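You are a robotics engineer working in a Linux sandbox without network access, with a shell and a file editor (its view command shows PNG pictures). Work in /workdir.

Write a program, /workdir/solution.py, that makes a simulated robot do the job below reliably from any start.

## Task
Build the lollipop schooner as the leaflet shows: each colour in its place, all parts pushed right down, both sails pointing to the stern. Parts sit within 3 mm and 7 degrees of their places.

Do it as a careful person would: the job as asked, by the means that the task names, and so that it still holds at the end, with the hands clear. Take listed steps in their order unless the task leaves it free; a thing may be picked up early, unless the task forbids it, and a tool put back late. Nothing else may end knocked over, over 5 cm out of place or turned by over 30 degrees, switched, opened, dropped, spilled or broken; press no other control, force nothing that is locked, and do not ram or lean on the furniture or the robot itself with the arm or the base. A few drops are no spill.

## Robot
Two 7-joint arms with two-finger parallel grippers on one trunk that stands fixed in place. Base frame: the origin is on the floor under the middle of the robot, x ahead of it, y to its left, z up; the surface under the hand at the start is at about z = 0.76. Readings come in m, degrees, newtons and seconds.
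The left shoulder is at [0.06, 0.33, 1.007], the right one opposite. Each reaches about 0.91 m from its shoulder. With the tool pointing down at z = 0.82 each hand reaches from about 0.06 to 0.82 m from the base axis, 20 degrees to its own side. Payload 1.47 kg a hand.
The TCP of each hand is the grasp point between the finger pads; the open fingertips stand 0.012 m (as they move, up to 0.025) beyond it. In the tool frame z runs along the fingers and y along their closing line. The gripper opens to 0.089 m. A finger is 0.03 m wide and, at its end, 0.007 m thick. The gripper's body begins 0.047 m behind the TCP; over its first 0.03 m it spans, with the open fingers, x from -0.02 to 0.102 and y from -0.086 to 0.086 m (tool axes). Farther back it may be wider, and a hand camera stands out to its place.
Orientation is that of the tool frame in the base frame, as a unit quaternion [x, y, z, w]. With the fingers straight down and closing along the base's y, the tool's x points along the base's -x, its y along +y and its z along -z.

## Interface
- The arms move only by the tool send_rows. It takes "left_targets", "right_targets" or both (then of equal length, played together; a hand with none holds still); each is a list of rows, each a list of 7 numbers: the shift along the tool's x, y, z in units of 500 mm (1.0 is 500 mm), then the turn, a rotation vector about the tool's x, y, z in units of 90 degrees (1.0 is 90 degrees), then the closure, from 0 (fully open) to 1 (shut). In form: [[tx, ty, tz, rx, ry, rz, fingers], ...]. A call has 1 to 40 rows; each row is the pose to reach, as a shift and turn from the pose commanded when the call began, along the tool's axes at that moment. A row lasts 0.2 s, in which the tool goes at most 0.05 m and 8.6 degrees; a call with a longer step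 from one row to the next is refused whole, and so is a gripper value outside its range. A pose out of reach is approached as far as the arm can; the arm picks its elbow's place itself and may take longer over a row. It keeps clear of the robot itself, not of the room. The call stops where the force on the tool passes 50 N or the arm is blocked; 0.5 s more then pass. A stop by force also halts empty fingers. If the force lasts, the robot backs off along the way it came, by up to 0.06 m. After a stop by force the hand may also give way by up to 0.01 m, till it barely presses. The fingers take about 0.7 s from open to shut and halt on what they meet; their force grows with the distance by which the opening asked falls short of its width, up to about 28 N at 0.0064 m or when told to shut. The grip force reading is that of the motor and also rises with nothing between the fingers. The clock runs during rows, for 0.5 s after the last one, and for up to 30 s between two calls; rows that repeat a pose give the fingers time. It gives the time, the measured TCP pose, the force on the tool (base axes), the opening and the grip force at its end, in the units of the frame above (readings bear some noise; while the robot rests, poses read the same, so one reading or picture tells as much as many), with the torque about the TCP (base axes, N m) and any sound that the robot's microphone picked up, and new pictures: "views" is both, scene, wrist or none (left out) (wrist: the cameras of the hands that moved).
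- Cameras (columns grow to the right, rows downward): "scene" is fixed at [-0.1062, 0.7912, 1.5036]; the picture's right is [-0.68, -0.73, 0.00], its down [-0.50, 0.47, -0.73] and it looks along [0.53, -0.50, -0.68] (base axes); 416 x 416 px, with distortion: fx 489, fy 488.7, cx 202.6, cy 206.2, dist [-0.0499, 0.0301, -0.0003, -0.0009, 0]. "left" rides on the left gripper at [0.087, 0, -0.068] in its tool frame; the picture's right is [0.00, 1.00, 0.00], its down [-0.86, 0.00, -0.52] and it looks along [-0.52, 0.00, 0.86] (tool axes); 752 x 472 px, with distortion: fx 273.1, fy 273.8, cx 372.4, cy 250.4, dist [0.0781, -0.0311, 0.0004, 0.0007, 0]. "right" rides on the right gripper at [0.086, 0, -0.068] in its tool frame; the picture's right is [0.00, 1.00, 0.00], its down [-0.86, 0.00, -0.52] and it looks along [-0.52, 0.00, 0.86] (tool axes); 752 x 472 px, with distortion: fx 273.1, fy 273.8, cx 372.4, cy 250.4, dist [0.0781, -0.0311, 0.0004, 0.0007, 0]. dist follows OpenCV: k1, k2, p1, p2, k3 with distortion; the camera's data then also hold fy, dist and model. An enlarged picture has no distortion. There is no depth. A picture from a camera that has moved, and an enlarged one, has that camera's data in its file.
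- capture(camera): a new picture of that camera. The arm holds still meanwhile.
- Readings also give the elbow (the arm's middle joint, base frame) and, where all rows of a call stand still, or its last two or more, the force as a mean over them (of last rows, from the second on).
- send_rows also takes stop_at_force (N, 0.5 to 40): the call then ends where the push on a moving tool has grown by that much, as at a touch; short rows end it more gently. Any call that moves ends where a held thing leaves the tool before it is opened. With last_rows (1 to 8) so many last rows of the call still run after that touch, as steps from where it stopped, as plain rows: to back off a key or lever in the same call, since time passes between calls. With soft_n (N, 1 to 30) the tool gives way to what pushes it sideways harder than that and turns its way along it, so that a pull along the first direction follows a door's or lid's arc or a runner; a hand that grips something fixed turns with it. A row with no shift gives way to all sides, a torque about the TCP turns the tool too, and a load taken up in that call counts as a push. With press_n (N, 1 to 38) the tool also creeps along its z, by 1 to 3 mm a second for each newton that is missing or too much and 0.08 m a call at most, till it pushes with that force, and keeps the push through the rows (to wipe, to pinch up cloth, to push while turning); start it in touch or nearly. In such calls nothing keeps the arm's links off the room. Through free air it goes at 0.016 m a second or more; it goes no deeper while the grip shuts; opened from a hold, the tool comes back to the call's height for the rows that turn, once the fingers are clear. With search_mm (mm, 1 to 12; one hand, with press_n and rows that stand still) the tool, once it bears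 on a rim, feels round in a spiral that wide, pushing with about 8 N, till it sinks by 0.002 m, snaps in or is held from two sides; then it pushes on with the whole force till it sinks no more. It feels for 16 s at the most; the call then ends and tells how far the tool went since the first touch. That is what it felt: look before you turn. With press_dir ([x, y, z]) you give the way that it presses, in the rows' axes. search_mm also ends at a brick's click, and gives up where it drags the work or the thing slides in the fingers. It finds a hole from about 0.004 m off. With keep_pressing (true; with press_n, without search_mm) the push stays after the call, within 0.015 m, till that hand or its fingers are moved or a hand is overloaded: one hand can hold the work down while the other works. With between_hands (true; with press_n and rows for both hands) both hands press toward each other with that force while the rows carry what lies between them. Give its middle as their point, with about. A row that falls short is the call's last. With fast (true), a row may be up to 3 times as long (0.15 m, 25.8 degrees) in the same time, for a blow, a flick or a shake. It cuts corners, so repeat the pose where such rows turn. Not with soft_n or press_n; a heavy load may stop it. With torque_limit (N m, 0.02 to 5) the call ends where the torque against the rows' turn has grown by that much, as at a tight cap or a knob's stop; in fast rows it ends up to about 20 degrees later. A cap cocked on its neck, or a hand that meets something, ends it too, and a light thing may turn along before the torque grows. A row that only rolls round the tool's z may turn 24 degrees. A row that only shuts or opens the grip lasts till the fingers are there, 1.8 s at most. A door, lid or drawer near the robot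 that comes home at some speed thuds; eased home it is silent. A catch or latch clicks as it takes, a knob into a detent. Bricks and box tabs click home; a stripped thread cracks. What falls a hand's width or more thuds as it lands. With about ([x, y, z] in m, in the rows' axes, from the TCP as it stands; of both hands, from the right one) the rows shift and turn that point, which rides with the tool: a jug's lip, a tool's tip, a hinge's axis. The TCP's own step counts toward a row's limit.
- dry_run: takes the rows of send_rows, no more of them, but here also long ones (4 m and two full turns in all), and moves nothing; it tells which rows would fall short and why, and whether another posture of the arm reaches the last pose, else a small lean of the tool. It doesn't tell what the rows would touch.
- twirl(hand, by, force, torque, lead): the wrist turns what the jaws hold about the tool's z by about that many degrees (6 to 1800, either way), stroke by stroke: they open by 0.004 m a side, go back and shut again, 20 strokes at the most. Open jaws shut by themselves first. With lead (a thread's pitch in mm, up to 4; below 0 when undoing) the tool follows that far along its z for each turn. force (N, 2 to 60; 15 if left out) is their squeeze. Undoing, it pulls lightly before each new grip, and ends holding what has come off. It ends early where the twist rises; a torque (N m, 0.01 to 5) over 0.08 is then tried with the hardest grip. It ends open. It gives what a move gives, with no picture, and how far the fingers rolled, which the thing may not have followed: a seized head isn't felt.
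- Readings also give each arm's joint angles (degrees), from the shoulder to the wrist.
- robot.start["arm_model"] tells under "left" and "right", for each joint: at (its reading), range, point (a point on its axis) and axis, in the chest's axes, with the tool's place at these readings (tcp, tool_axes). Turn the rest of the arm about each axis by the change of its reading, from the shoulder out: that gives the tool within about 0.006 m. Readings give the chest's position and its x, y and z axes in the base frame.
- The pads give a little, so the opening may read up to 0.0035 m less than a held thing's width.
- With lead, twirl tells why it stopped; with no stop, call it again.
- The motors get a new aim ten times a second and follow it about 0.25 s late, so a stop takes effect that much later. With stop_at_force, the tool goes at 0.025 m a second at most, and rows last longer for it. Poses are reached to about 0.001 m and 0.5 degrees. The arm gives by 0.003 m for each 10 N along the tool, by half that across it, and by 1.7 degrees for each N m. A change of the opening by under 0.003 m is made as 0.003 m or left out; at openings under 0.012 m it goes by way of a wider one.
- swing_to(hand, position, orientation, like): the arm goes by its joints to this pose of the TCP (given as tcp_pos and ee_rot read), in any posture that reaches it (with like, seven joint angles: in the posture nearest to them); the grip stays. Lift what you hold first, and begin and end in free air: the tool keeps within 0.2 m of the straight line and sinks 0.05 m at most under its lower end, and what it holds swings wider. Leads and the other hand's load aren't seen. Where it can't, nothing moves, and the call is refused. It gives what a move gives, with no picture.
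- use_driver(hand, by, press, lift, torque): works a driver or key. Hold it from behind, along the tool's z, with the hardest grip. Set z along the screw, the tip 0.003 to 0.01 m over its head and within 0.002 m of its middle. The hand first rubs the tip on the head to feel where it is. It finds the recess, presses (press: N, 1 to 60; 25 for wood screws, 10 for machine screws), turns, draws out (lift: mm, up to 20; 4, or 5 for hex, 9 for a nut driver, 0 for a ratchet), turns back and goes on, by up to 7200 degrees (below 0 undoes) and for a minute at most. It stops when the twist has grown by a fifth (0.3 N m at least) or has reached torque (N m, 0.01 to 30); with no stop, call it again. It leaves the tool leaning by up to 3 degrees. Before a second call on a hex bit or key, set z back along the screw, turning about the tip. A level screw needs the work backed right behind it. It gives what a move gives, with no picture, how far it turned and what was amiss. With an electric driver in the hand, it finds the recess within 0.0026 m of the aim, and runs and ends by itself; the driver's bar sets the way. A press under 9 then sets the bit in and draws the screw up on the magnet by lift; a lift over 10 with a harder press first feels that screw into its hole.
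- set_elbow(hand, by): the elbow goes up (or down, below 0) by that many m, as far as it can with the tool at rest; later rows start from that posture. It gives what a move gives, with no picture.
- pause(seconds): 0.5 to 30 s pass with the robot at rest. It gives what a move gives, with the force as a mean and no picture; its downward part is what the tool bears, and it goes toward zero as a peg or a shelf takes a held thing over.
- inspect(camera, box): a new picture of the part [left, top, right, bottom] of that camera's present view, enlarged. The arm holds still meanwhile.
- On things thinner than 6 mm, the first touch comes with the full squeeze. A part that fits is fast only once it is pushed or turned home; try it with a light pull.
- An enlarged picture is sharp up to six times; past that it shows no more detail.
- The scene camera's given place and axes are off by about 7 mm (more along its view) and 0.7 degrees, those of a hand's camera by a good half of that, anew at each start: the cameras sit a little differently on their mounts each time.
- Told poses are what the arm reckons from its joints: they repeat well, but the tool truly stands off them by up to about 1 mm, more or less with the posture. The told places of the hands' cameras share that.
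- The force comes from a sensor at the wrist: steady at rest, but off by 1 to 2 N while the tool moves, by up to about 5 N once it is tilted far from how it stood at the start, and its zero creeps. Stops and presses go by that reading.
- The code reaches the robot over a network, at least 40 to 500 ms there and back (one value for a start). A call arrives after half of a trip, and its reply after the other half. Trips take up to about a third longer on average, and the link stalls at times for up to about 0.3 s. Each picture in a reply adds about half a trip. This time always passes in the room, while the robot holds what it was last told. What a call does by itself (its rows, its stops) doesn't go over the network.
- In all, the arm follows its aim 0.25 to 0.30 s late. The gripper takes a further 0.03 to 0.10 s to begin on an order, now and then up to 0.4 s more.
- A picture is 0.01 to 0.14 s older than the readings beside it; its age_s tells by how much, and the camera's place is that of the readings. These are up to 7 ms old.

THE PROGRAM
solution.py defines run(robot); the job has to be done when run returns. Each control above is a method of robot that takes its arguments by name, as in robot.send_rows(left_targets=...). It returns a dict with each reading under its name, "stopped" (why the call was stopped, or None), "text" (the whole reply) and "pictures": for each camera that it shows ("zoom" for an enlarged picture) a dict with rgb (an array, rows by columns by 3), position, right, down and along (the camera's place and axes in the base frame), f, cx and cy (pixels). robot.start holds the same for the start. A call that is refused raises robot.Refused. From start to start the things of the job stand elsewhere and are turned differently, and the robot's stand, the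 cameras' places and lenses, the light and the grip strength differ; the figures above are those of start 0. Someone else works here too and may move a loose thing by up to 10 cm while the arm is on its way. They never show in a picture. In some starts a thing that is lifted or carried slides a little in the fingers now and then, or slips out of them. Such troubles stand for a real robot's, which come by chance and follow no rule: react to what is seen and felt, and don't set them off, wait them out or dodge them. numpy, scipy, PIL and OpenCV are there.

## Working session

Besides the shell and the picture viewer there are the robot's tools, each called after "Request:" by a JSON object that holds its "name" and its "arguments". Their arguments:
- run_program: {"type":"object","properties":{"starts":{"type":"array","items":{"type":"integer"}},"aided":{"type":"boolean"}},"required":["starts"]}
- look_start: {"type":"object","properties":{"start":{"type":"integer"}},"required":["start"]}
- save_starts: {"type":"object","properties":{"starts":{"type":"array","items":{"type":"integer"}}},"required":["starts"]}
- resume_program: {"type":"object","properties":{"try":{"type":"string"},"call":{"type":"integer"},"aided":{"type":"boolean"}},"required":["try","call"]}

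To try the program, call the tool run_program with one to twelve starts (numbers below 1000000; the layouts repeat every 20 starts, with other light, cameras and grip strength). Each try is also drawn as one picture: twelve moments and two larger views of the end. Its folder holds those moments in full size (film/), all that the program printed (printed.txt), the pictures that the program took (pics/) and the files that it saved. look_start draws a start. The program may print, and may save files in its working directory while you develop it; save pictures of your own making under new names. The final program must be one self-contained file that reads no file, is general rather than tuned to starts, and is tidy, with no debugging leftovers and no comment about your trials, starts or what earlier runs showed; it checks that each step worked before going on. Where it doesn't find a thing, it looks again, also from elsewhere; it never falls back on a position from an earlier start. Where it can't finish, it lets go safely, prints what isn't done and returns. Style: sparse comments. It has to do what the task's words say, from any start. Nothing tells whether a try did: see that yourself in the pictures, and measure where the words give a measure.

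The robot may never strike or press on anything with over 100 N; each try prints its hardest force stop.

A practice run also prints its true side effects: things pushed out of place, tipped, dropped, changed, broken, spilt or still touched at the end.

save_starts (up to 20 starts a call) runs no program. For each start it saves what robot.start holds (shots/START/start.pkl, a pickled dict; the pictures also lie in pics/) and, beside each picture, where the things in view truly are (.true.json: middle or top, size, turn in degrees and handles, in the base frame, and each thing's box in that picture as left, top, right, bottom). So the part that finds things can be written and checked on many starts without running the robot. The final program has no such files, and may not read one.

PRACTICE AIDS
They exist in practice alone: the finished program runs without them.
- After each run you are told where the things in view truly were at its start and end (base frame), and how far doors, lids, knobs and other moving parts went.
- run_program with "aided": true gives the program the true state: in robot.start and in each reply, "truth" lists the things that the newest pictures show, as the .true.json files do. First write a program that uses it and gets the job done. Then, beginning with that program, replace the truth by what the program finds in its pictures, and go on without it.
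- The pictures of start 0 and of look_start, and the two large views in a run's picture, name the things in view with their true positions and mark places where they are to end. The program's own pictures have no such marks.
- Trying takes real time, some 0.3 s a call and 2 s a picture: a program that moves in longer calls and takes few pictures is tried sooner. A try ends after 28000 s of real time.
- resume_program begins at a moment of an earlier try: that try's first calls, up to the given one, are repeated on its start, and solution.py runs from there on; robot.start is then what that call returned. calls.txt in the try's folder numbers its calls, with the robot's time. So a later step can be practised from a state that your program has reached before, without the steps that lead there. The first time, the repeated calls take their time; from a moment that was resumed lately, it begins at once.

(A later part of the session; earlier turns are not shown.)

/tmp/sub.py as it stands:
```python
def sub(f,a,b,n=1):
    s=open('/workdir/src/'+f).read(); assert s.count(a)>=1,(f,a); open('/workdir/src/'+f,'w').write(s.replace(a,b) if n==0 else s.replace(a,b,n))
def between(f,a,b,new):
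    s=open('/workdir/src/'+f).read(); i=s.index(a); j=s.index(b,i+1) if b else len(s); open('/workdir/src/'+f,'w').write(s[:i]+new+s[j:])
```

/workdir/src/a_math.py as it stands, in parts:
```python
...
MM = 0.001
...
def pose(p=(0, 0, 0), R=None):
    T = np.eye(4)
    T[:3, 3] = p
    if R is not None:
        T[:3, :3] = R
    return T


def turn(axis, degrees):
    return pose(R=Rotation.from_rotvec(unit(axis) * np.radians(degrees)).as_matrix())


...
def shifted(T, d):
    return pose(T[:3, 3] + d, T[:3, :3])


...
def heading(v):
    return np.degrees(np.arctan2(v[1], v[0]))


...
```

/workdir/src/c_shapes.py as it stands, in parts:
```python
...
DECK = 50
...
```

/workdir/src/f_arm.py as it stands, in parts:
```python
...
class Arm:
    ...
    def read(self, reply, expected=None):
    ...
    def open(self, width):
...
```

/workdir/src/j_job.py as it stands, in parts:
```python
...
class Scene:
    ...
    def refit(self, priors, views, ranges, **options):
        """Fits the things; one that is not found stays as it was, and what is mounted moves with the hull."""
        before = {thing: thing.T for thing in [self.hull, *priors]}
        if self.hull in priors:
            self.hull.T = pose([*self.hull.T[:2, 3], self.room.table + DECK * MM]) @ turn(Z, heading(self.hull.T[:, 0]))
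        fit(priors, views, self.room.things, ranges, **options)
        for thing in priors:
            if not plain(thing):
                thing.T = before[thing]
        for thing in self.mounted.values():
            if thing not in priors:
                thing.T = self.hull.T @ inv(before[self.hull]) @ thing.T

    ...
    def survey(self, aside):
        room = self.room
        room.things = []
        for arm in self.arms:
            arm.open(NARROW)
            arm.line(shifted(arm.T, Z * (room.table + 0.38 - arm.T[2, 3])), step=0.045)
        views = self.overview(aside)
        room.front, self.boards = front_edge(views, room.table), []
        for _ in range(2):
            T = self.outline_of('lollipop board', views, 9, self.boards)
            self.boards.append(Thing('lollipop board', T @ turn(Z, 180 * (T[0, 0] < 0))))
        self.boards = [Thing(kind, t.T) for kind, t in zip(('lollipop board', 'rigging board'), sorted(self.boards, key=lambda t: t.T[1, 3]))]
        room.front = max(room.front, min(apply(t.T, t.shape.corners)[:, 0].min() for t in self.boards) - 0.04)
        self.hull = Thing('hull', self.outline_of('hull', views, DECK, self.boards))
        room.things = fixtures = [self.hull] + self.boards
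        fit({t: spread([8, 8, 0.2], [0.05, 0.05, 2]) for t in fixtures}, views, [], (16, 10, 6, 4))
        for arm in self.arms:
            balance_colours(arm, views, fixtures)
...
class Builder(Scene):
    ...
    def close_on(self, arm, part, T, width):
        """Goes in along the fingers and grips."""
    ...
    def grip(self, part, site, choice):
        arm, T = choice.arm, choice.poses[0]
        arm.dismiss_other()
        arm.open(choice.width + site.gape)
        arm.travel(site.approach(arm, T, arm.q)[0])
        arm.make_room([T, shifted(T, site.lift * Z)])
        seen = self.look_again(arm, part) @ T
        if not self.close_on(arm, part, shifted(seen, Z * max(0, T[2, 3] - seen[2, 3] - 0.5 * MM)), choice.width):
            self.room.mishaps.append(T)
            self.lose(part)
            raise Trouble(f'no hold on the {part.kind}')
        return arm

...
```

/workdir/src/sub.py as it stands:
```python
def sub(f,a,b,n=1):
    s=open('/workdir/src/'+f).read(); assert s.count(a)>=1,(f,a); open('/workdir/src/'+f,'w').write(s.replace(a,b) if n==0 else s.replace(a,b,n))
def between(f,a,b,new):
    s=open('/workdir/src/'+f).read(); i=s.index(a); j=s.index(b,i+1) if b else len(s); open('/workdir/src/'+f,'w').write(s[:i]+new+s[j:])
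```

```bash
cd /workdir; cat src/dry.py | head -60; cat build.sh; cat src/zdev.py; cat chk.py; cat /tmp/dr1.txt /tmp/dr2.txt
```

```text
# whole job with true poses and no pictures: routes, arm-to-arm gaps
exec(open('/workdir/src/st.py').read())
EV=[]; import os
def fit(priors,*a,**k):
    for t in priors:
        t.support,t.lines=0.8,200
        who=sys._getframe(2).f_code.co_name
        if os.environ.get('NOISE') and t is next(iter(priors)) and who in('verify','see_load') and getattr(t,'noised',0)!=who:
            t.noised=who; k=t.kind.split()[-1]; lean=np.radians({'lollipop':2.2,'mast':1.2,'pennant':2}.get(k,0.7))
            foot=apply(t.T,-41*MM*Z*(k=='lollipop'))
            t.T=shifted(about(foot,twist(np.r_[0,0,0,RNG.normal(0,[lean,lean,0.012])]))@t.T,np.clip(RNG.normal(0,0.7,3),-1.4,1.4)*MM)
class V0: pass
def turn_over(*a): return False
def picture(s,points=None):
    v=V0(); v.eye=s.camera().eye; return v
Arm.picture=picture
def shut(s,w): s.open(w); return True
Arm.shut=shut; Arm.grasps=lambda s,w:True
def locate(s,p): s.missing.remove(p); s.room.things.append(p)
Builder.locate=locate
_sw=Mock.swing_to
def swing_to(s,hand,position,orientation,like):
    a=s.B.arms[hand=='right']; body=[Thing(t.kind,t.T,t.shape) for t in a.other.body()]; Q=np.linspace(a.q,np.radians(like),12)[1:]
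    g=min(clearance(a.hand().shape,a.chain.forward(Q)[0],body,0.04).min(),min((t.distance(a.links(*a.chain.forward(Q)[1:])[:,2:],0.2)-LINK_RADII[2:]).min() for t in body))
    if g<0.028: EV.append(f'gap{g*1e3:.0f}@{sys._getframe(3).f_code.co_name[:4]}')
    return _sw(s,hand,position,orientation,like)
Mock.swing_to=swing_to
_watch=Scene.watch
def watch(s,arm,*a,**k):
    v=_watch(s,arm,*a,**k)
    if len(v)<2: EV.append('1v:'+a[1][0].kind[:3]+a[1][0].kind.split()[-1][0]+('' if arm.load else '*'))
    return v
Scene.watch=watch
def note(n):
    f=getattr(Builder,n)
    def g(s,*a,**k): EV.append(n.upper()); return f(s,*a,**k)
    setattr(Builder,n,g)
for n_ in ('pass_on','set_down','adjust'): note(n_)
def drag(s,p):
    for arm,q,w,T,shift in ways_to_push(s.arms,p):
        EV.append(('CAGE' if w else 'PUSH')+':'+p.kind[:3]+p.kind.split()[-1][0]+str(round(norm(shift)*1e3))); arm.open(w); arm.travel(q); p.T=shifted(p.T,shift); return True
    return False
Builder.push=drag
if __name__=='__main__':
  for n in map(int,sys.argv[1:]):
    B=scene(n); r=B.arms[0].robot; r.B=B; EV.clear(); t0=time.time()
    for a in B.arms: a.open(NARROW); a.line(shifted(a.T,Z*(0.76+0.38-a.T[2,3])),step=0.045)
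    for k in range(22):
        if sum(e[0]=='[' for e in EV)>2: break
        try:
            if B.work(): break
        except Trouble as e:
            EV.append(f'[{e}]'); pickle.dump((n,[(t.kind,t.T) for t in B.room.things],[(a.q,a.T,a.width,a.grip,a.pinch,a.load and B.room.things.index(a.load)) for a in B.arms]),open(f'/tmp/dry{n}_{k}.pkl','wb'))
    print(n,len(B.mounted),'calls',r.n,'sim',round(r.t),'cpu',round(time.time()-t0),' '.join(EV),flush=True)
#!/bin/bash
# build.sh [extra files]: solution.py from src/[a-y]_*.py
cd /workdir; cat src/[a-y]_*.py "$@" > solution.py; python3 -m py_compile solution.py


import pickle, time, traceback, sys, os
np.set_printoptions(precision=1,suppress=True,linewidth=200)
LOGF=open('log.txt','w',buffering=1); DEV=dict(n=0,t=0,depth=0,truth=[],fit=0,t0=time.time(),B=None,cpu=0)
os.makedirs('ov',exist_ok=True)
def log(*a): print(f"{DEV['n']:4d} {DEV['t']:5.0f} "+'  '*DEV['depth']+' '.join(map(str,a)),file=LOGF)
NAMES={'boat hull':'hull','red rudder':'rudder','white cabin':'cabin','small lifebuoy':'lifebuoy'}
class Spy:
    def __init__(s,r): s.r=r; s.start=r.start; s.Refused=r.Refused
    def __getattr__(s,k):
        def f(**kw):
            DEV['n']+=1
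            try: r=getattr(s.r,k)(**kw)
            except s.r.Refused as e: log('REFUSED',k,str(e)[:200]); raise
            DEV['t']=r.get('time',DEV['t'])
            if r.get('truth') and r.get('pictures'): DEV['truth']=r['truth']
            if r.get('stopped') or 'press_n' in kw: log('STOP',k,str(r.get('stopped'))[:150],{a:b for a,b in kw.items() if 'targets' not in a and a not in('like','position','orientation')})
            for l in r.get('text','').split('\n'):
                if any(w in l.lower() for w in ('click','thud','sound','heard','crack')): log('SOUND',l[:150])
            return r
        return f
def terr(t):
    c=[u for u in DEV['truth'] if NAMES.get(u['name'],u['name'])==t.kind]
    if not c: return ''
    u=min(c,key=lambda u:norm(t.middle-u['centre']))
    return f"err{(t.middle-u['centre'])*1e3} tilt {angle(t.T[:3,2],Z):.0f}/{u['tilt']}"
def overlay(view,things,scene):
    im=np.clip(view.rgb,0,255).astype('uint8')
    for t in things:
        P,n,c,_=outline(t,view,scene,2000)
        if len(P):
            for u in np.round(view.project(apply(t.T,P))[0]).astype(int): im[u[1]-1:u[1]+1,u[0]-1:u[0]+1]=(0,255,0)
    return im
_fit=fit
def fit(priors,views,scene,*a,**k):
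    before={t:t.T for t in priors}; _fit(priors,views,scene,*a,**k)
    who=sys._getframe(1).f_code.co_name
    if who=='refit': who=sys._getframe(2).f_code.co_name
    if who=='best': return
    DEV['fit']+=1
    for t in priors:
        d=t.middle-apply(before[t],t.shape.middle)
        log(f"fit{DEV['fit']} {who} {t.kind} sup {t.support:.2f}/{t.lines} moved{d*1e3} {gap(before[t],t.T)[1]:.1f}deg {terr(t)}")
    if who!='look_over':
        sc=list(priors)+[t for t in scene if t not in priors]
        ims=[cv2.resize(overlay(v,list(priors),sc),(752,472)) for v in views[:12]]
        ims+=[0*ims[0]]*(len(ims)%2*(len(ims)>1))
        cv2.imwrite(f"ov/{DEV['fit']:03d}_{who}.jpg",np.vstack([np.hstack(ims[i:i+2]) for i in range(0,len(ims),2)])[...,::-1])
def brief(a):
    if isinstance(a,Thing): return a.kind
    if isinstance(a,Arm): return a.side
    if isinstance(a,Place): return a.name
    if isinstance(a,Choice): return f"{a.arm.side} cost {a.cost:.1f} w{a.width*1e3:.0f} tilts {[round(angle(T[:3,2],-Z)) for T in a.poses]} at{a.tool[:3,3]*1e3}"
    if isinstance(a,(bool,np.bool_,str)) or a is None: return str(a)
    if isinstance(a,(float,int)): return f'{a:.3g}'
    if isinstance(a,tuple): return ' '.join(map(brief,a))
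    if isinstance(a,np.ndarray) and a.shape==(3,): return str(a*1e3)
    return ''
def dump():
    B=DEV['B']; th=[t for t in B.room.things if t.kind in SHAPES]
    pickle.dump(dict(things=[(t.kind,t.T) for t in th],inside=B.room.inside,walls=B.room.walls.astype('f2'),mishaps=B.room.mishaps,front=B.room.front,mounted={p.name:th.index(t) for p,t in B.mounted.items()},
        missing=[(t.kind,t.T) for t in B.missing],arms=[dict(q=a.q,T=a.T,width=a.width,closure=a.closure,pinch=a.pinch,grip=a.grip,mount=a.mount,balance=a.balance,load=th.index(a.load) if a.load else None) for a in B.arms]),open(f"state{DEV['n']}.pkl",'wb'))
def restore(B,f):
    S=pickle.load(open(f,'rb')); B.room.things=th=[Thing(*t) for t in S['things']]; B.room.inside,B.room.front=S['inside'],S['front']; B.room.walls=S.get('walls',B.room.walls)
    B.hull=th[0]; B.boards=th[1:3]; B.mounted={p:th[S['mounted'][p.name]] for p in PLACES if p.name in S['mounted']}; B.missing=[Thing(*t) for t in S['missing']]
    for a,d in zip(B.arms,S['arms']): a.__dict__.update(d); a.load=None if d['load'] is None else th[d['load']]
def trace(cls,name):
    f=getattr(cls,name,None)
    if f is None: return
    def g(s,*a,**k):
        if cls is not Arm: DEV['B']=s
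        log('>',name,brief(s) if cls is Arm else '',brief(a)); DEV['depth']+=1; c=time.process_time()
        try: r=f(s,*a,**k)
        except Trouble as e:
            if not hasattr(e,'logged'): log('TROUBLE',e); e.logged=1; dump()
            raise
        finally: DEV['depth']-=1
        x=''
        if name=='close_on': x=f"width {a[0].width*1e3:.1f}"
        if name=='lower': x=f"left {(a[0].T-a[2])[:3,3]*1e3} F{a[0].force} w{a[0].width*1e3:.1f}"
        if name=='verify': dump()
        if name=='verify' and a[-1] in s.mounted: e=s.error(a[-1],s.mounted[a[-1]]); x=f"high {e[0]*1e3:.1f} aside {e[1]*1e3:.1f} twist {e[2]:.1f} lean {e[3]:.1f}"
        if x or r is not None or time.process_time()-c>8: log('<',name,brief(r),x,f'cpu {time.process_time()-c:.0f}')
        return r
    setattr(cls,name,g)
for n_ in 'survey look_over find_again locate plan pick close_on pass_on insert lower let_go mount verify see_load recover set_down push free adjust check_all'.split(): trace(Builder,n_)
trace(Arm,'park')
_to=turn_over
def turn_over(t,*a):
    r=_to(t,*a)
    if r: log('FLIP',t.kind)
    return r
_shut=Arm.shut
def shut(s,w):
    r=_shut(s,w)
    if not r: log('SHUT',s.width,s.squeeze)
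    return r
Arm.shut=shut
_bo=Arm.back_out
def back_out(s):
    r=_bo(s); log('BACKOUT' if r else 'noroute',s.side); return r
Arm.back_out=back_out
class Cap(BaseException): pass
_attempt=Builder.attempt
def attempt(s,*a):
    if s.tries['trouble']>=DEV.get('cap',5) or time.time()-DEV['t0']>2600: log('CAP'); dump(); raise Cap()
    def guarded(*b):
        try: return a[0](*b)
        except Trouble: raise
        except Exception: log('CRASH',traceback.format_exc()); dump(); raise
    return _attempt(s,guarded,*a[1:])
Builder.attempt=attempt
def run(robot):
    try:
        if 'left' not in robot.start.get('pictures',{}) or 'right' not in robot.start['pictures']:
            robot.start['pictures']={c:robot.capture(camera=c)['pictures'][c] for c in ('left','right')}
        B=Builder(Spy(robot))
        if os.path.exists('/workdir/hook.py'): exec(open('/workdir/hook.py').read(),dict(globals(),B=B,robot=robot))
        else: B.build()
    except Cap: print('CAP')
    except BaseException: log(traceback.format_exc()); print(traceback.format_exc()[-600:])
    log('END real',round(time.time()-DEV['t0']),'cpu',round(time.process_time()))
    print('calls',DEV['n'],'time',round(DEV['t']),'real',round(time.time()-DEV['t0']),'cpu',round(time.process_time()))
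# chk.py < text: errors of the true end poses against the hull
import re,sys,numpy as np
P={'red rudder':[(-124,0,-11)],'white cabin':[(-57.5,0,17.5)],'small lifebuoy':[(-57.5,0,32)],'mast':[(0,0,71),(102,0,71)],'red lollipop':[(22,33,15),(70,-33,15)],'teal lollipop':[(70,33,15),(22,-33,15)],
'white sail':[(-41.5,0,94)],'red sail':[(102-31.5,0,94)],'blue pennant':[(-16.5,0,160)],'yellow pennant':[(85.5,0,160)]}
for l in sys.stdin:
    it=[(n.strip(),np.array(eval(p))*1e3,float(a)) for n,p,a in re.findall(r'([a-z ]+) middle (\[[^\]]*\]), turned (-?[\d.]+)',l)]
    if not it: continue
    _,h,a=[i for i in it if i[0]=='boat hull'][0]; r=np.radians(a); R=np.array([[np.cos(r),-np.sin(r),0],[np.sin(r),np.cos(r),0],[0,0,1]]); o=h-R@[25,0,0]; o[2]=810
    s=[]
    for n,p,b in it:
        if n in P:
            d=min(((p-o)@R-q for q in P[n]),key=np.linalg.norm); k={'white cabin':180,'small lifebuoy':90}.get(n,360); t=0 if 'mast' in n or 'lolli' in n else (b-a+k/2)%k-k/2
            s.append(f"{n.split()[0][0]}{n.split()[-1][:3]} {np.hypot(*d[:2]):.1f}/{d[2]:.0f}/{t:.0f}")
    print(len(s),'; '.join(s))
```

```bash
cd /workdir; cat > /tmp/e1.py <<'EOF'
exec(open('/workdir/src/sub.py').read())
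sub('j_job.py','''        if self.hull in priors:
            self.hull.T = pose([*self.hull.T[:2, 3], self.room.table + DECK * MM]) @ turn(Z, heading(self.hull.T[:, 0]))
''','''        for fixture, height in zip([self.hull] + self.boards, (DECK, BOARD, BOARD)):
            if fixture in priors:
                fixture.T = pose([*fixture.T[:2, 3], self.room.table + height * MM]) @ turn(Z, heading(fixture.T[:, 0]))
''')
sub('j_job.py','''        if not self.close_on(arm, part, shifted(seen, Z * max(0, T[2, 3] - seen[2, 3] - 0.5 * MM)), choice.width):
''','''        seen[2, 3] = np.clip(seen[2, 3], T[2, 3] - 0.5 * MM, T[2, 3] + 0.3 * MM)
        if not self.close_on(arm, part, seen, choice.width):
''')
sub('j_job.py',"views, 9, self.boards)","views, BOARD, self.boards)")
EOF
python3 /tmp/e1.py; grep -n "DECK" src/[a-y]_*.py; cat src/a_math.py src/c_shapes.py
```

```text
src/c_shapes.py:142:DECK = 50
src/c_shapes.py:153:              Piece(ring(-29, 0.97, 0.99) + ring(-DECK, 0.72, 0.88), RED, True)]
src/j_job.py:66:        for fixture, height in zip([self.hull] + self.boards, (DECK, BOARD, BOARD)):
src/j_job.py:120:        self.hull = Thing('hull', self.outline_of('hull', views, DECK, self.boards))
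import collections
import functools
import itertools

import cv2
import numpy as np
from scipy.linalg import block_diag
from scipy.sparse.csgraph import dijkstra
from scipy.spatial import ConvexHull
from scipy.spatial.transform import Rotation

MM = 0.001
X, Y, Z = np.eye(3)
inv, norm = np.linalg.inv, np.linalg.norm
RNG = np.random.default_rng(0)


class Trouble(Exception):
    pass


# ---------------------------------------------------------------- poses

def unit(v):
    v = np.asarray(v, float)
    return v / np.maximum(norm(v, axis=-1, keepdims=True), 1e-12)


def pose(p=(0, 0, 0), R=None):
    T = np.eye(4)
    T[:3, 3] = p
    if R is not None:
        T[:3, :3] = R
    return T


def turn(axis, degrees):
    return pose(R=Rotation.from_rotvec(unit(axis) * np.radians(degrees)).as_matrix())


def twist(v):
    return pose(v[:3], cv2.Rodrigues(np.array(v[3:6], float))[0])


def apply(T, points):
    """The points under a pose, or under each of a stack of poses."""
    shift = T[:3, 3] if T.ndim == 2 else T[:, None, :3, 3]
    return np.asarray(points, float) @ T[..., :3, :3].swapaxes(-1, -2) + shift


def shifted(T, d):
    return pose(T[:3, 3] + d, T[:3, :3])


def moved(poses, shifts):
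    poses = poses.copy()
    poses[..., :3, 3] += shifts
    return poses


def backed(T, distance):
    return shifted(T, -distance * T[:3, 2])


def frame(p, z, y):
    z = unit(z)
    y = unit(y - z * np.dot(y, z))
    return pose(p, np.column_stack([np.cross(y, z), y, z]))


def rotvec(R):
    return Rotation.from_matrix(R).as_rotvec()


def angle(a, b):
    return np.degrees(np.arccos(np.clip((unit(a) * unit(b)).sum(-1), -1, 1)))


def gap(A, B):
    """Distance (m) and turn (degrees) between two poses."""
    return norm(A[:3, 3] - B[:3, 3]), np.degrees(norm(rotvec(A[:3, :3].T @ B[:3, :3])))


def blend(A, B, t):
    w = rotvec(A[:3, :3].T @ B[:3, :3])
    return pose(A[:3, 3] + t * (B[:3, 3] - A[:3, 3]), A[:3, :3] @ Rotation.from_rotvec(w * t).as_matrix())


def heading(v):
    return np.degrees(np.arctan2(v[1], v[0]))


def level(degrees, rise=0):
    a, b = np.radians([degrees, rise])
    return np.array([np.cos(a) * np.cos(b), np.sin(a) * np.cos(b), np.sin(b)])


def aligning(a, b):
    """The smallest turn that takes direction a to direction b."""
    axis = np.cross(a, b)
    if norm(axis) < 1e-9:
        axis = np.cross(a, [0.6, 0.64, 0.48])
    return turn(axis, angle(a, b))


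def about(point, T):
    return pose(point) @ T @ pose(-np.asarray(point))


def box(xs, ys, zs):
    return list(itertools.product(xs, ys, zs))


def round_about(points, margin):
    return (np.reshape(points, (-1, 1, 3)) + np.array(box(*[(-margin, margin)] * 3))).reshape(-1, 3)


# ---------------------------------------------------------------- shapes (millimetres)

ANY, RED, TEAL, YELLOW, BLUE, WHITE, BROWN, WOOD, NAVY, DARK, CLOTH = range(11)


def bounds(points):
    middle = (points.min(0) + points.max(0)) / 2
    return middle, points.max(0) - middle, norm(points - middle, axis=1).max()


def outside(points, solid):
    """Distance from the solid's bounding box."""
    excess = np.maximum(np.abs(points - solid.middle) - solid.half, 0)
    return np.sqrt(np.einsum('ij,ij->i', excess, excess))


class Piece:
    """A convex solid of one colour. The edges of a rough piece are not used for fitting."""

    def __init__(self, points, colour, rough=False):
        points = np.array(points, float) * MM
        self.hull = hull = ConvexHull(points)
        self.colour, self.rough = colour, rough
        self.corners = points[hull.vertices]
        self.planes = np.unique(hull.equations.round(7), axis=0)
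        self.middle, self.half, self.radius = bounds(self.corners)

    def depth(self, points):
        return (points @ self.planes[:, :3].T + self.planes[:, 3]).max(1)

    def edges(self, spacing):
        """Rows of point, tangent and the normals of the two faces that meet there."""
        hull, rows = self.hull, []
        for i, (face, neighbours) in enumerate(zip(hull.simplices, hull.neighbors)):
            for k, j in enumerate(neighbours):
                n0, n1 = hull.equations[i, :3], hull.equations[j, :3]
                if i < j and n0 @ n1 < 0.99999:
                    a, b = hull.points[np.delete(face, k)]
                    n = int(norm(b - a) / spacing) + 1
                    t = (np.arange(n)[:, None] + 0.5) / n
                    rows.append(np.hstack([a + t * (b - a), np.tile(np.r_[unit(b - a), n0, n1], (n, 1))]))
        return np.vstack(rows)

    def skin(self, spacing, rng):
        """Rows of point and normal, about `spacing` apart."""
        tri = self.hull.points[self.hull.simplices]
        area = np.cumsum(norm(np.cross(tri[:, 1] - tri[:, 0], tri[:, 2] - tri[:, 0]), axis=1) / 2)
        k = np.searchsorted(area, np.arange(rng.random() * spacing ** 2, area[-1], spacing ** 2))
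        return np.hstack([(rng.dirichlet([1, 1, 1], len(k))[..., None] * tri[k]).sum(1), self.hull.equations[k, :3]])


def thin_out(points, cell):
    return np.unique(np.floor(points / cell).astype(int), axis=0, return_index=True)[1]


class Shape:
    def __init__(self, pieces, grain=2.0, round_=False):
        self.pieces, self.grain, self.round = pieces, grain * MM, round_
        self.corners = np.vstack([p.corners for p in pieces])
        self.middle, self.half, self.radius = bounds(self.corners)

    def edges(self):
        return np.vstack([p.edges(min(self.grain, 4 * MM) / 2) for p in self.pieces if not p.rough])

    def skin(self):
        """Rows of point, normal and colour on the outer surface."""
        rng, rows = np.random.default_rng(0), []
        for piece in self.pieces:
            s = piece.skin(self.grain, rng)
            for other in self.pieces:
                if other is not piece and len(s):
                    s = s[other.depth(s[:, :3] + 2e-5 * s[:, 3:]) > 0]
            rows.append(np.column_stack([s, np.full(len(s), piece.colour)]))
        return np.vstack(rows)

    def cloud(self):
        spacing = max(2.5 * MM, self.grain / 3)
        points = np.vstack([self.corners] + [p.edges(spacing)[:, :3] for p in self.pieces])
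        return points[thin_out(points, spacing)]

    def distance(self, points, limit):
        """A lower bound, between 0 and `limit`, of each point's distance."""
        flat = points.reshape(-1, 3)
        result = np.full(len(flat), float(limit))
        near = np.flatnonzero(outside(flat, self) < limit)
        flat = flat[near]
        for piece in self.pieces if len(near) else []:
            d = outside(flat, piece)
            k = np.flatnonzero(d < limit)
            if len(k):
                result[near[k]] = np.minimum(result[near[k]], np.maximum(d[k], piece.depth(flat[k])))
        return result.reshape(points.shape[:-1])

    def cast(self, origin, rays, far, colour):
        """Shortens the rays (`far`) that hit this shape and notes the colour; returns which they are."""
        def passing(index, middle, radius):
            along = rays[index] @ (middle - origin)
            return index[(np.sum((middle - origin) ** 2) - along ** 2 < radius ** 2) & (along - radius < far[index])]

        hits = np.zeros(len(rays), bool)
        near = passing(np.arange(len(rays)), self.middle, self.radius)
        for piece in self.pieces if len(near) else []:
            k = passing(near, piece.middle, piece.radius)
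            if len(k):
                slope = rays[k] @ piece.planes[:, :3].T + 1e-12
                t = -(piece.planes[:, :3] @ origin + piece.planes[:, 3]) / slope
                enter, leave = np.where(slope < 0, t, -9).max(1), np.where(slope > 0, t, 9).min(1)
                ok = (enter < leave) & (enter > 0.005) & (enter < far[k])
                far[k[ok]], colour[k[ok]], hits[k[ok]] = enter[ok], piece.colour, True
        return hits


def lathe(profile, x=0, y=0, sides=24):
    a = np.arange(sides) * 2 * np.pi / sides
    grow = 2 / (1 + np.cos(np.pi / sides))
    return [(x + grow * r * np.cos(t), y + grow * r * np.sin(t), z) for r, z in profile for t in a]


def rod(r, z0, z1, x=0, y=0, sides=24):
    return lathe([(r, z0), (r, z1)], x, y, sides)


def plate(outline, half):
    return [(x, y, z) for x, z in outline for y in (-half, half)]


def bevelled(xs, ys, zs, r):
    inner = [(a + r, b - r) for a, b in (xs, ys, zs)]
    return box(xs, inner[1], inner[2]) + box(inner[0], ys, inner[2]) + box(inner[0], inner[1], zs)


def hole(r, x, y, z):
    return Piece(rod(r, z - 0.3, z + 0.04, x, y, 20), DARK)


# The hull's frame: origin on the deck at the main mast's hole, x to the bow.
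DECK = 50
HOLES = [(-110, 0, 3.9), (0, 0, 4.9), (102, 0, 4.9), (22, 33, 2.4), (22, -33, 2.4), (70, 33, 2.4), (70, -33, 2.4)]


def hull_shape():
    outline = [(-124, 34), (-86, 44), (-26, 50), (34, 50), (84, 45), (124, 32.5), (174, 2)]

    def ring(z, k=1.0, j=1.0):
        return [(25 + j * (x - 25), s * k * y, z) for x, y in outline for s in (-1, 1)]

    pieces = [Piece(ring(0) + ring(-2.5), WOOD), Piece(ring(-2.5) + ring(-29, 0.97, 0.99), NAVY, True),
              Piece(ring(-29, 0.97, 0.99) + ring(-DECK, 0.72, 0.88), RED, True)]
    pieces += [Piece(rod(4, 0, 9, x), WOOD, True) for x in (-70.5, -44.5)]
    return Shape(pieces + [hole(r, x, y, 0) for x, y, r in HOLES], 7)


def rudder_shape():
    return Shape([Piece(bevelled((-25, 13), (-7, 7), (0, 16), 1), RED),
                  Piece(plate([(-17, 0.5), (-25, 0.5), (-41, -22), (-41, -38), (-17, -38)], 3), RED),
                  Piece(lathe([(3.5, 0.5), (3.5, -17), (2, -18.5)]), WOOD)])


def cabin_shape():
    pieces = [Piece(box((-25, 25), (-19, 19), (0, 22)), WHITE), Piece(bevelled((-27, 27), (-21, 21), (22, 26), 0.5), BROWN),
              Piece(lathe([(7.5, 26), (7.5, 33), (5.5, 35)]), BROWN)]
    for x in (-14, 0, 14):
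        pieces.append(Piece([(x + a, z, 11.5 + b) for a, b, z in rod(4.6, -19.3, 19.3, sides=16)], NAVY))
    return Shape(pieces, 3)


def buoy_shape():
    section = [(9.5, -4), (11.5, -6), (18, -6), (20, -4), (20, 4), (18, 6), (11.5, 6), (9.5, 4)]
    cuts = np.add.outer(np.arange(0, 360, 90), [-15.7, 0, 15.7, 30.4, 45, 59.6]).ravel()
    return Shape([Piece([r * level(a) + z * Z for r, z in section for a in ends], RED if k % 6 < 2 else WHITE)
                  for k, ends in enumerate(zip(cuts, np.roll(cuts, -1)))])


def mast_shape():
    return Shape([Piece(lathe([(3, -23), (4.5, -21), (4.5, 0)]), WOOD, True), Piece(lathe([(8, 0), (8, 44), (7, 45)]), BROWN),
                  Piece(lathe([(5, 45), (5, 148.5), (3.5, 150)]), BROWN),
                  Piece(lathe([(3, 150), (3, 162.5), (0.8, 165)]), YELLOW)], 3, True)


def lollipop_shape(colour):
    def zone(a, b, n):
        return lathe([(13.1 * np.cos(t), 13.1 * np.sin(t)) for t in np.radians(np.linspace(a, b, n))])

    return Shape([Piece(zone(19, 88, 7), colour), Piece(zone(-19, 19, 4), WHITE), Piece(zone(-88, -19, 7), colour),
                  Piece(lathe([(2, -12), (2, -64), (1.2, -65)], sides=16), WHITE)], round_=True)


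def sail_shape(foot, colour, stripe):
    def strip(z0, z1):
        rear = np.interp([z0, z1], [6.5, 98], [-foot, -14.5])
        return [(-9, z0), (-9, z1), (rear[0], z0), (rear[1], z1)]

    pieces = [Piece(rod(9, 0, 50), colour), Piece(rod(5.5, -0.04, 50.04), ANY),
              Piece(plate(strip(6.5, 98) + strip(1.5, 6.5), 1.5), colour)]
    return Shape(pieces + [Piece(plate(strip(z, z + 9.5), 1.7), stripe) for z in (18, 38, 58)], 3.5)


def pennant_shape(colour):
    return Shape([Piece(lathe([(7, 0), (7, 19), (5, 21)]), colour),
                  Piece(plate([(-6.5, 1.5), (-6.5, 19), (-40, 11.5), (-40, 10.5)], 1), colour),
                  Piece(rod(4.5, -0.04, 1), ANY)], 1.5)


def board_shape(fittings):
    return Shape([Piece(box((-120, 120), (-135, 135), (-9, 0)), WOOD)] + fittings, 9)


def lollipop_board():
    pieces = [Piece(box((58, 92), (-113, 113), (0, 27)), WOOD), Piece(box((-65, -25), (-117, -82), (0, 42)), WOOD)]
    return board_shape(pieces + [hole(2.4, 75, y, 27) for y in (-90, -30, 30, 90)] + [hole(3.9, -45, -95, 42)])


def rigging_board():
    pieces = [Piece(box((-88, -52), (-75, 39), (0, 27)), WOOD)] + [hole(4.9, -70, y, 27) for y in (19, -56)]
    pieces += [Piece(rod(5, 0, 36, x, -100, 12), WOOD, True) for x in (10, 75)]
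    return board_shape(pieces + [Piece(rod(2.5, 0, 15, x, 60, 12), WOOD, True) for x in (10, 75)])


def tip_reach(width):
    """How far the fingertips stand beyond the TCP."""
    return (np.sqrt(55 ** 2 - (width / MM / 2 - 8.9) ** 2) - 31.2) * MM


@functools.lru_cache(256)
def hand_shape(width):
    w, tip = width / MM / 2, tip_reach(width) / MM
    rough = [box((-23, 23), (-49, 49), (-46,)) + box((-39, 39), (-53, 53), (-150,)),
             lathe([(44, -150), (54, -180), (50, -250)], sides=8), box((-57, -30), (-19, 19), (-122, -77)),
             box((70, 112), (-17, 17), (-100, -60)), box((30, 40), (-10, 10), (-135, -105)) + box((80, 95), (-10, 10), (-98, -80))]
    pieces = [Piece(points, ANY, True) for points in rough]
    for s in (-1, 1):
        pieces += [Piece(box((-15.5, 15.5), (s * (w + 2), s * (w + 7)), (tip - 41, tip)), DARK),
                   Piece(box((-15, 15), (s * w, s * (w + 2)), (tip - 39, tip - 0.7)), DARK),
                   Piece(box((-9, 9), (s * (w + 7), s * (w + 14)), (tip - 42, tip - 12)), DARK, True),
                   Piece(box((-16, 16), (s * (w + 2), s * (w + 19)), (tip - 40,))
                         + box((-16, 16), (s * (10 + w / 2), s * (w + 48)), (-50, -72)), DARK, True)]
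    return Shape(pieces, 3)


@functools.cache
def ball_shape(radius):
    profile = [(radius / MM * np.cos(t), radius / MM * np.sin(t)) for t in np.radians([-80, -40, 0, 40, 80])]
    return Shape([Piece(lathe(profile, sides=8), ANY, True)], 40)


SHAPES = {
    'hull': hull_shape(), 'lollipop board': lollipop_board(), 'rigging board': rigging_board(),
    'rudder': rudder_shape(), 'cabin': cabin_shape(), 'lifebuoy': buoy_shape(), 'mast': mast_shape(),
    'red lollipop': lollipop_shape(RED), 'teal lollipop': lollipop_shape(TEAL),
    'white sail': sail_shape(92, WHITE, NAVY), 'red sail': sail_shape(72, RED, WHITE),
    'blue pennant': pennant_shape(BLUE), 'yellow pennant': pennant_shape(YELLOW)}

SEATS = {
    'hull': [],
    'lollipop board': [('lollipop', (75, y, 68)) for y in (-90, -30, 30, 90)] + [('rudder', (-45, -95, 42))],
    'rigging board': [('mast', (-70, y, 27)) for y in (19, -56)] + [('sail', (x, -100, 0)) for x in (10, 75)]}


class Thing:
    """A shape at a pose. Gaps to it have to be `berth` times as wide as to other things."""

    def __init__(self, kind, T, shape=None, berth=1):
        self.kind, self.T, self.shape, self.berth = kind, T, shape or SHAPES[kind], berth
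        self.support = self.lines = 0

    @property
    def middle(self):
        return apply(self.T, self.shape.middle)

    def distance(self, points, limit):
        return self.shape.distance(apply(inv(self.T), points), limit)

    def cast(self, origin, rays, far, colour):
        return self.shape.cast(apply(inv(self.T), origin), rays @ self.T[:3, :3], far, colour)


def clearance(shape, poses, things, limit=0.02):
    """For each pose of the shape, how near it comes to the things."""
    best, middles = np.full(len(poses), limit), apply(poses, [shape.middle])[:, 0]
    for thing in things:
        reach = limit * thing.berth
        k = np.flatnonzero(norm(middles - thing.middle, axis=1) < shape.radius + thing.shape.radius + reach)
        for solid, points in ((thing.shape, shape.corners), (shape, thing.shape.cloud)):
            k = k[best[k] > 0]
            if len(k):
                D = inv(thing.T) @ poses[k]
                gaps = solid.distance(apply(D if points is shape.corners else inv(D), points), reach)
                best[k] = np.minimum(best[k], gaps.min(1) / thing.berth)
    return best
```

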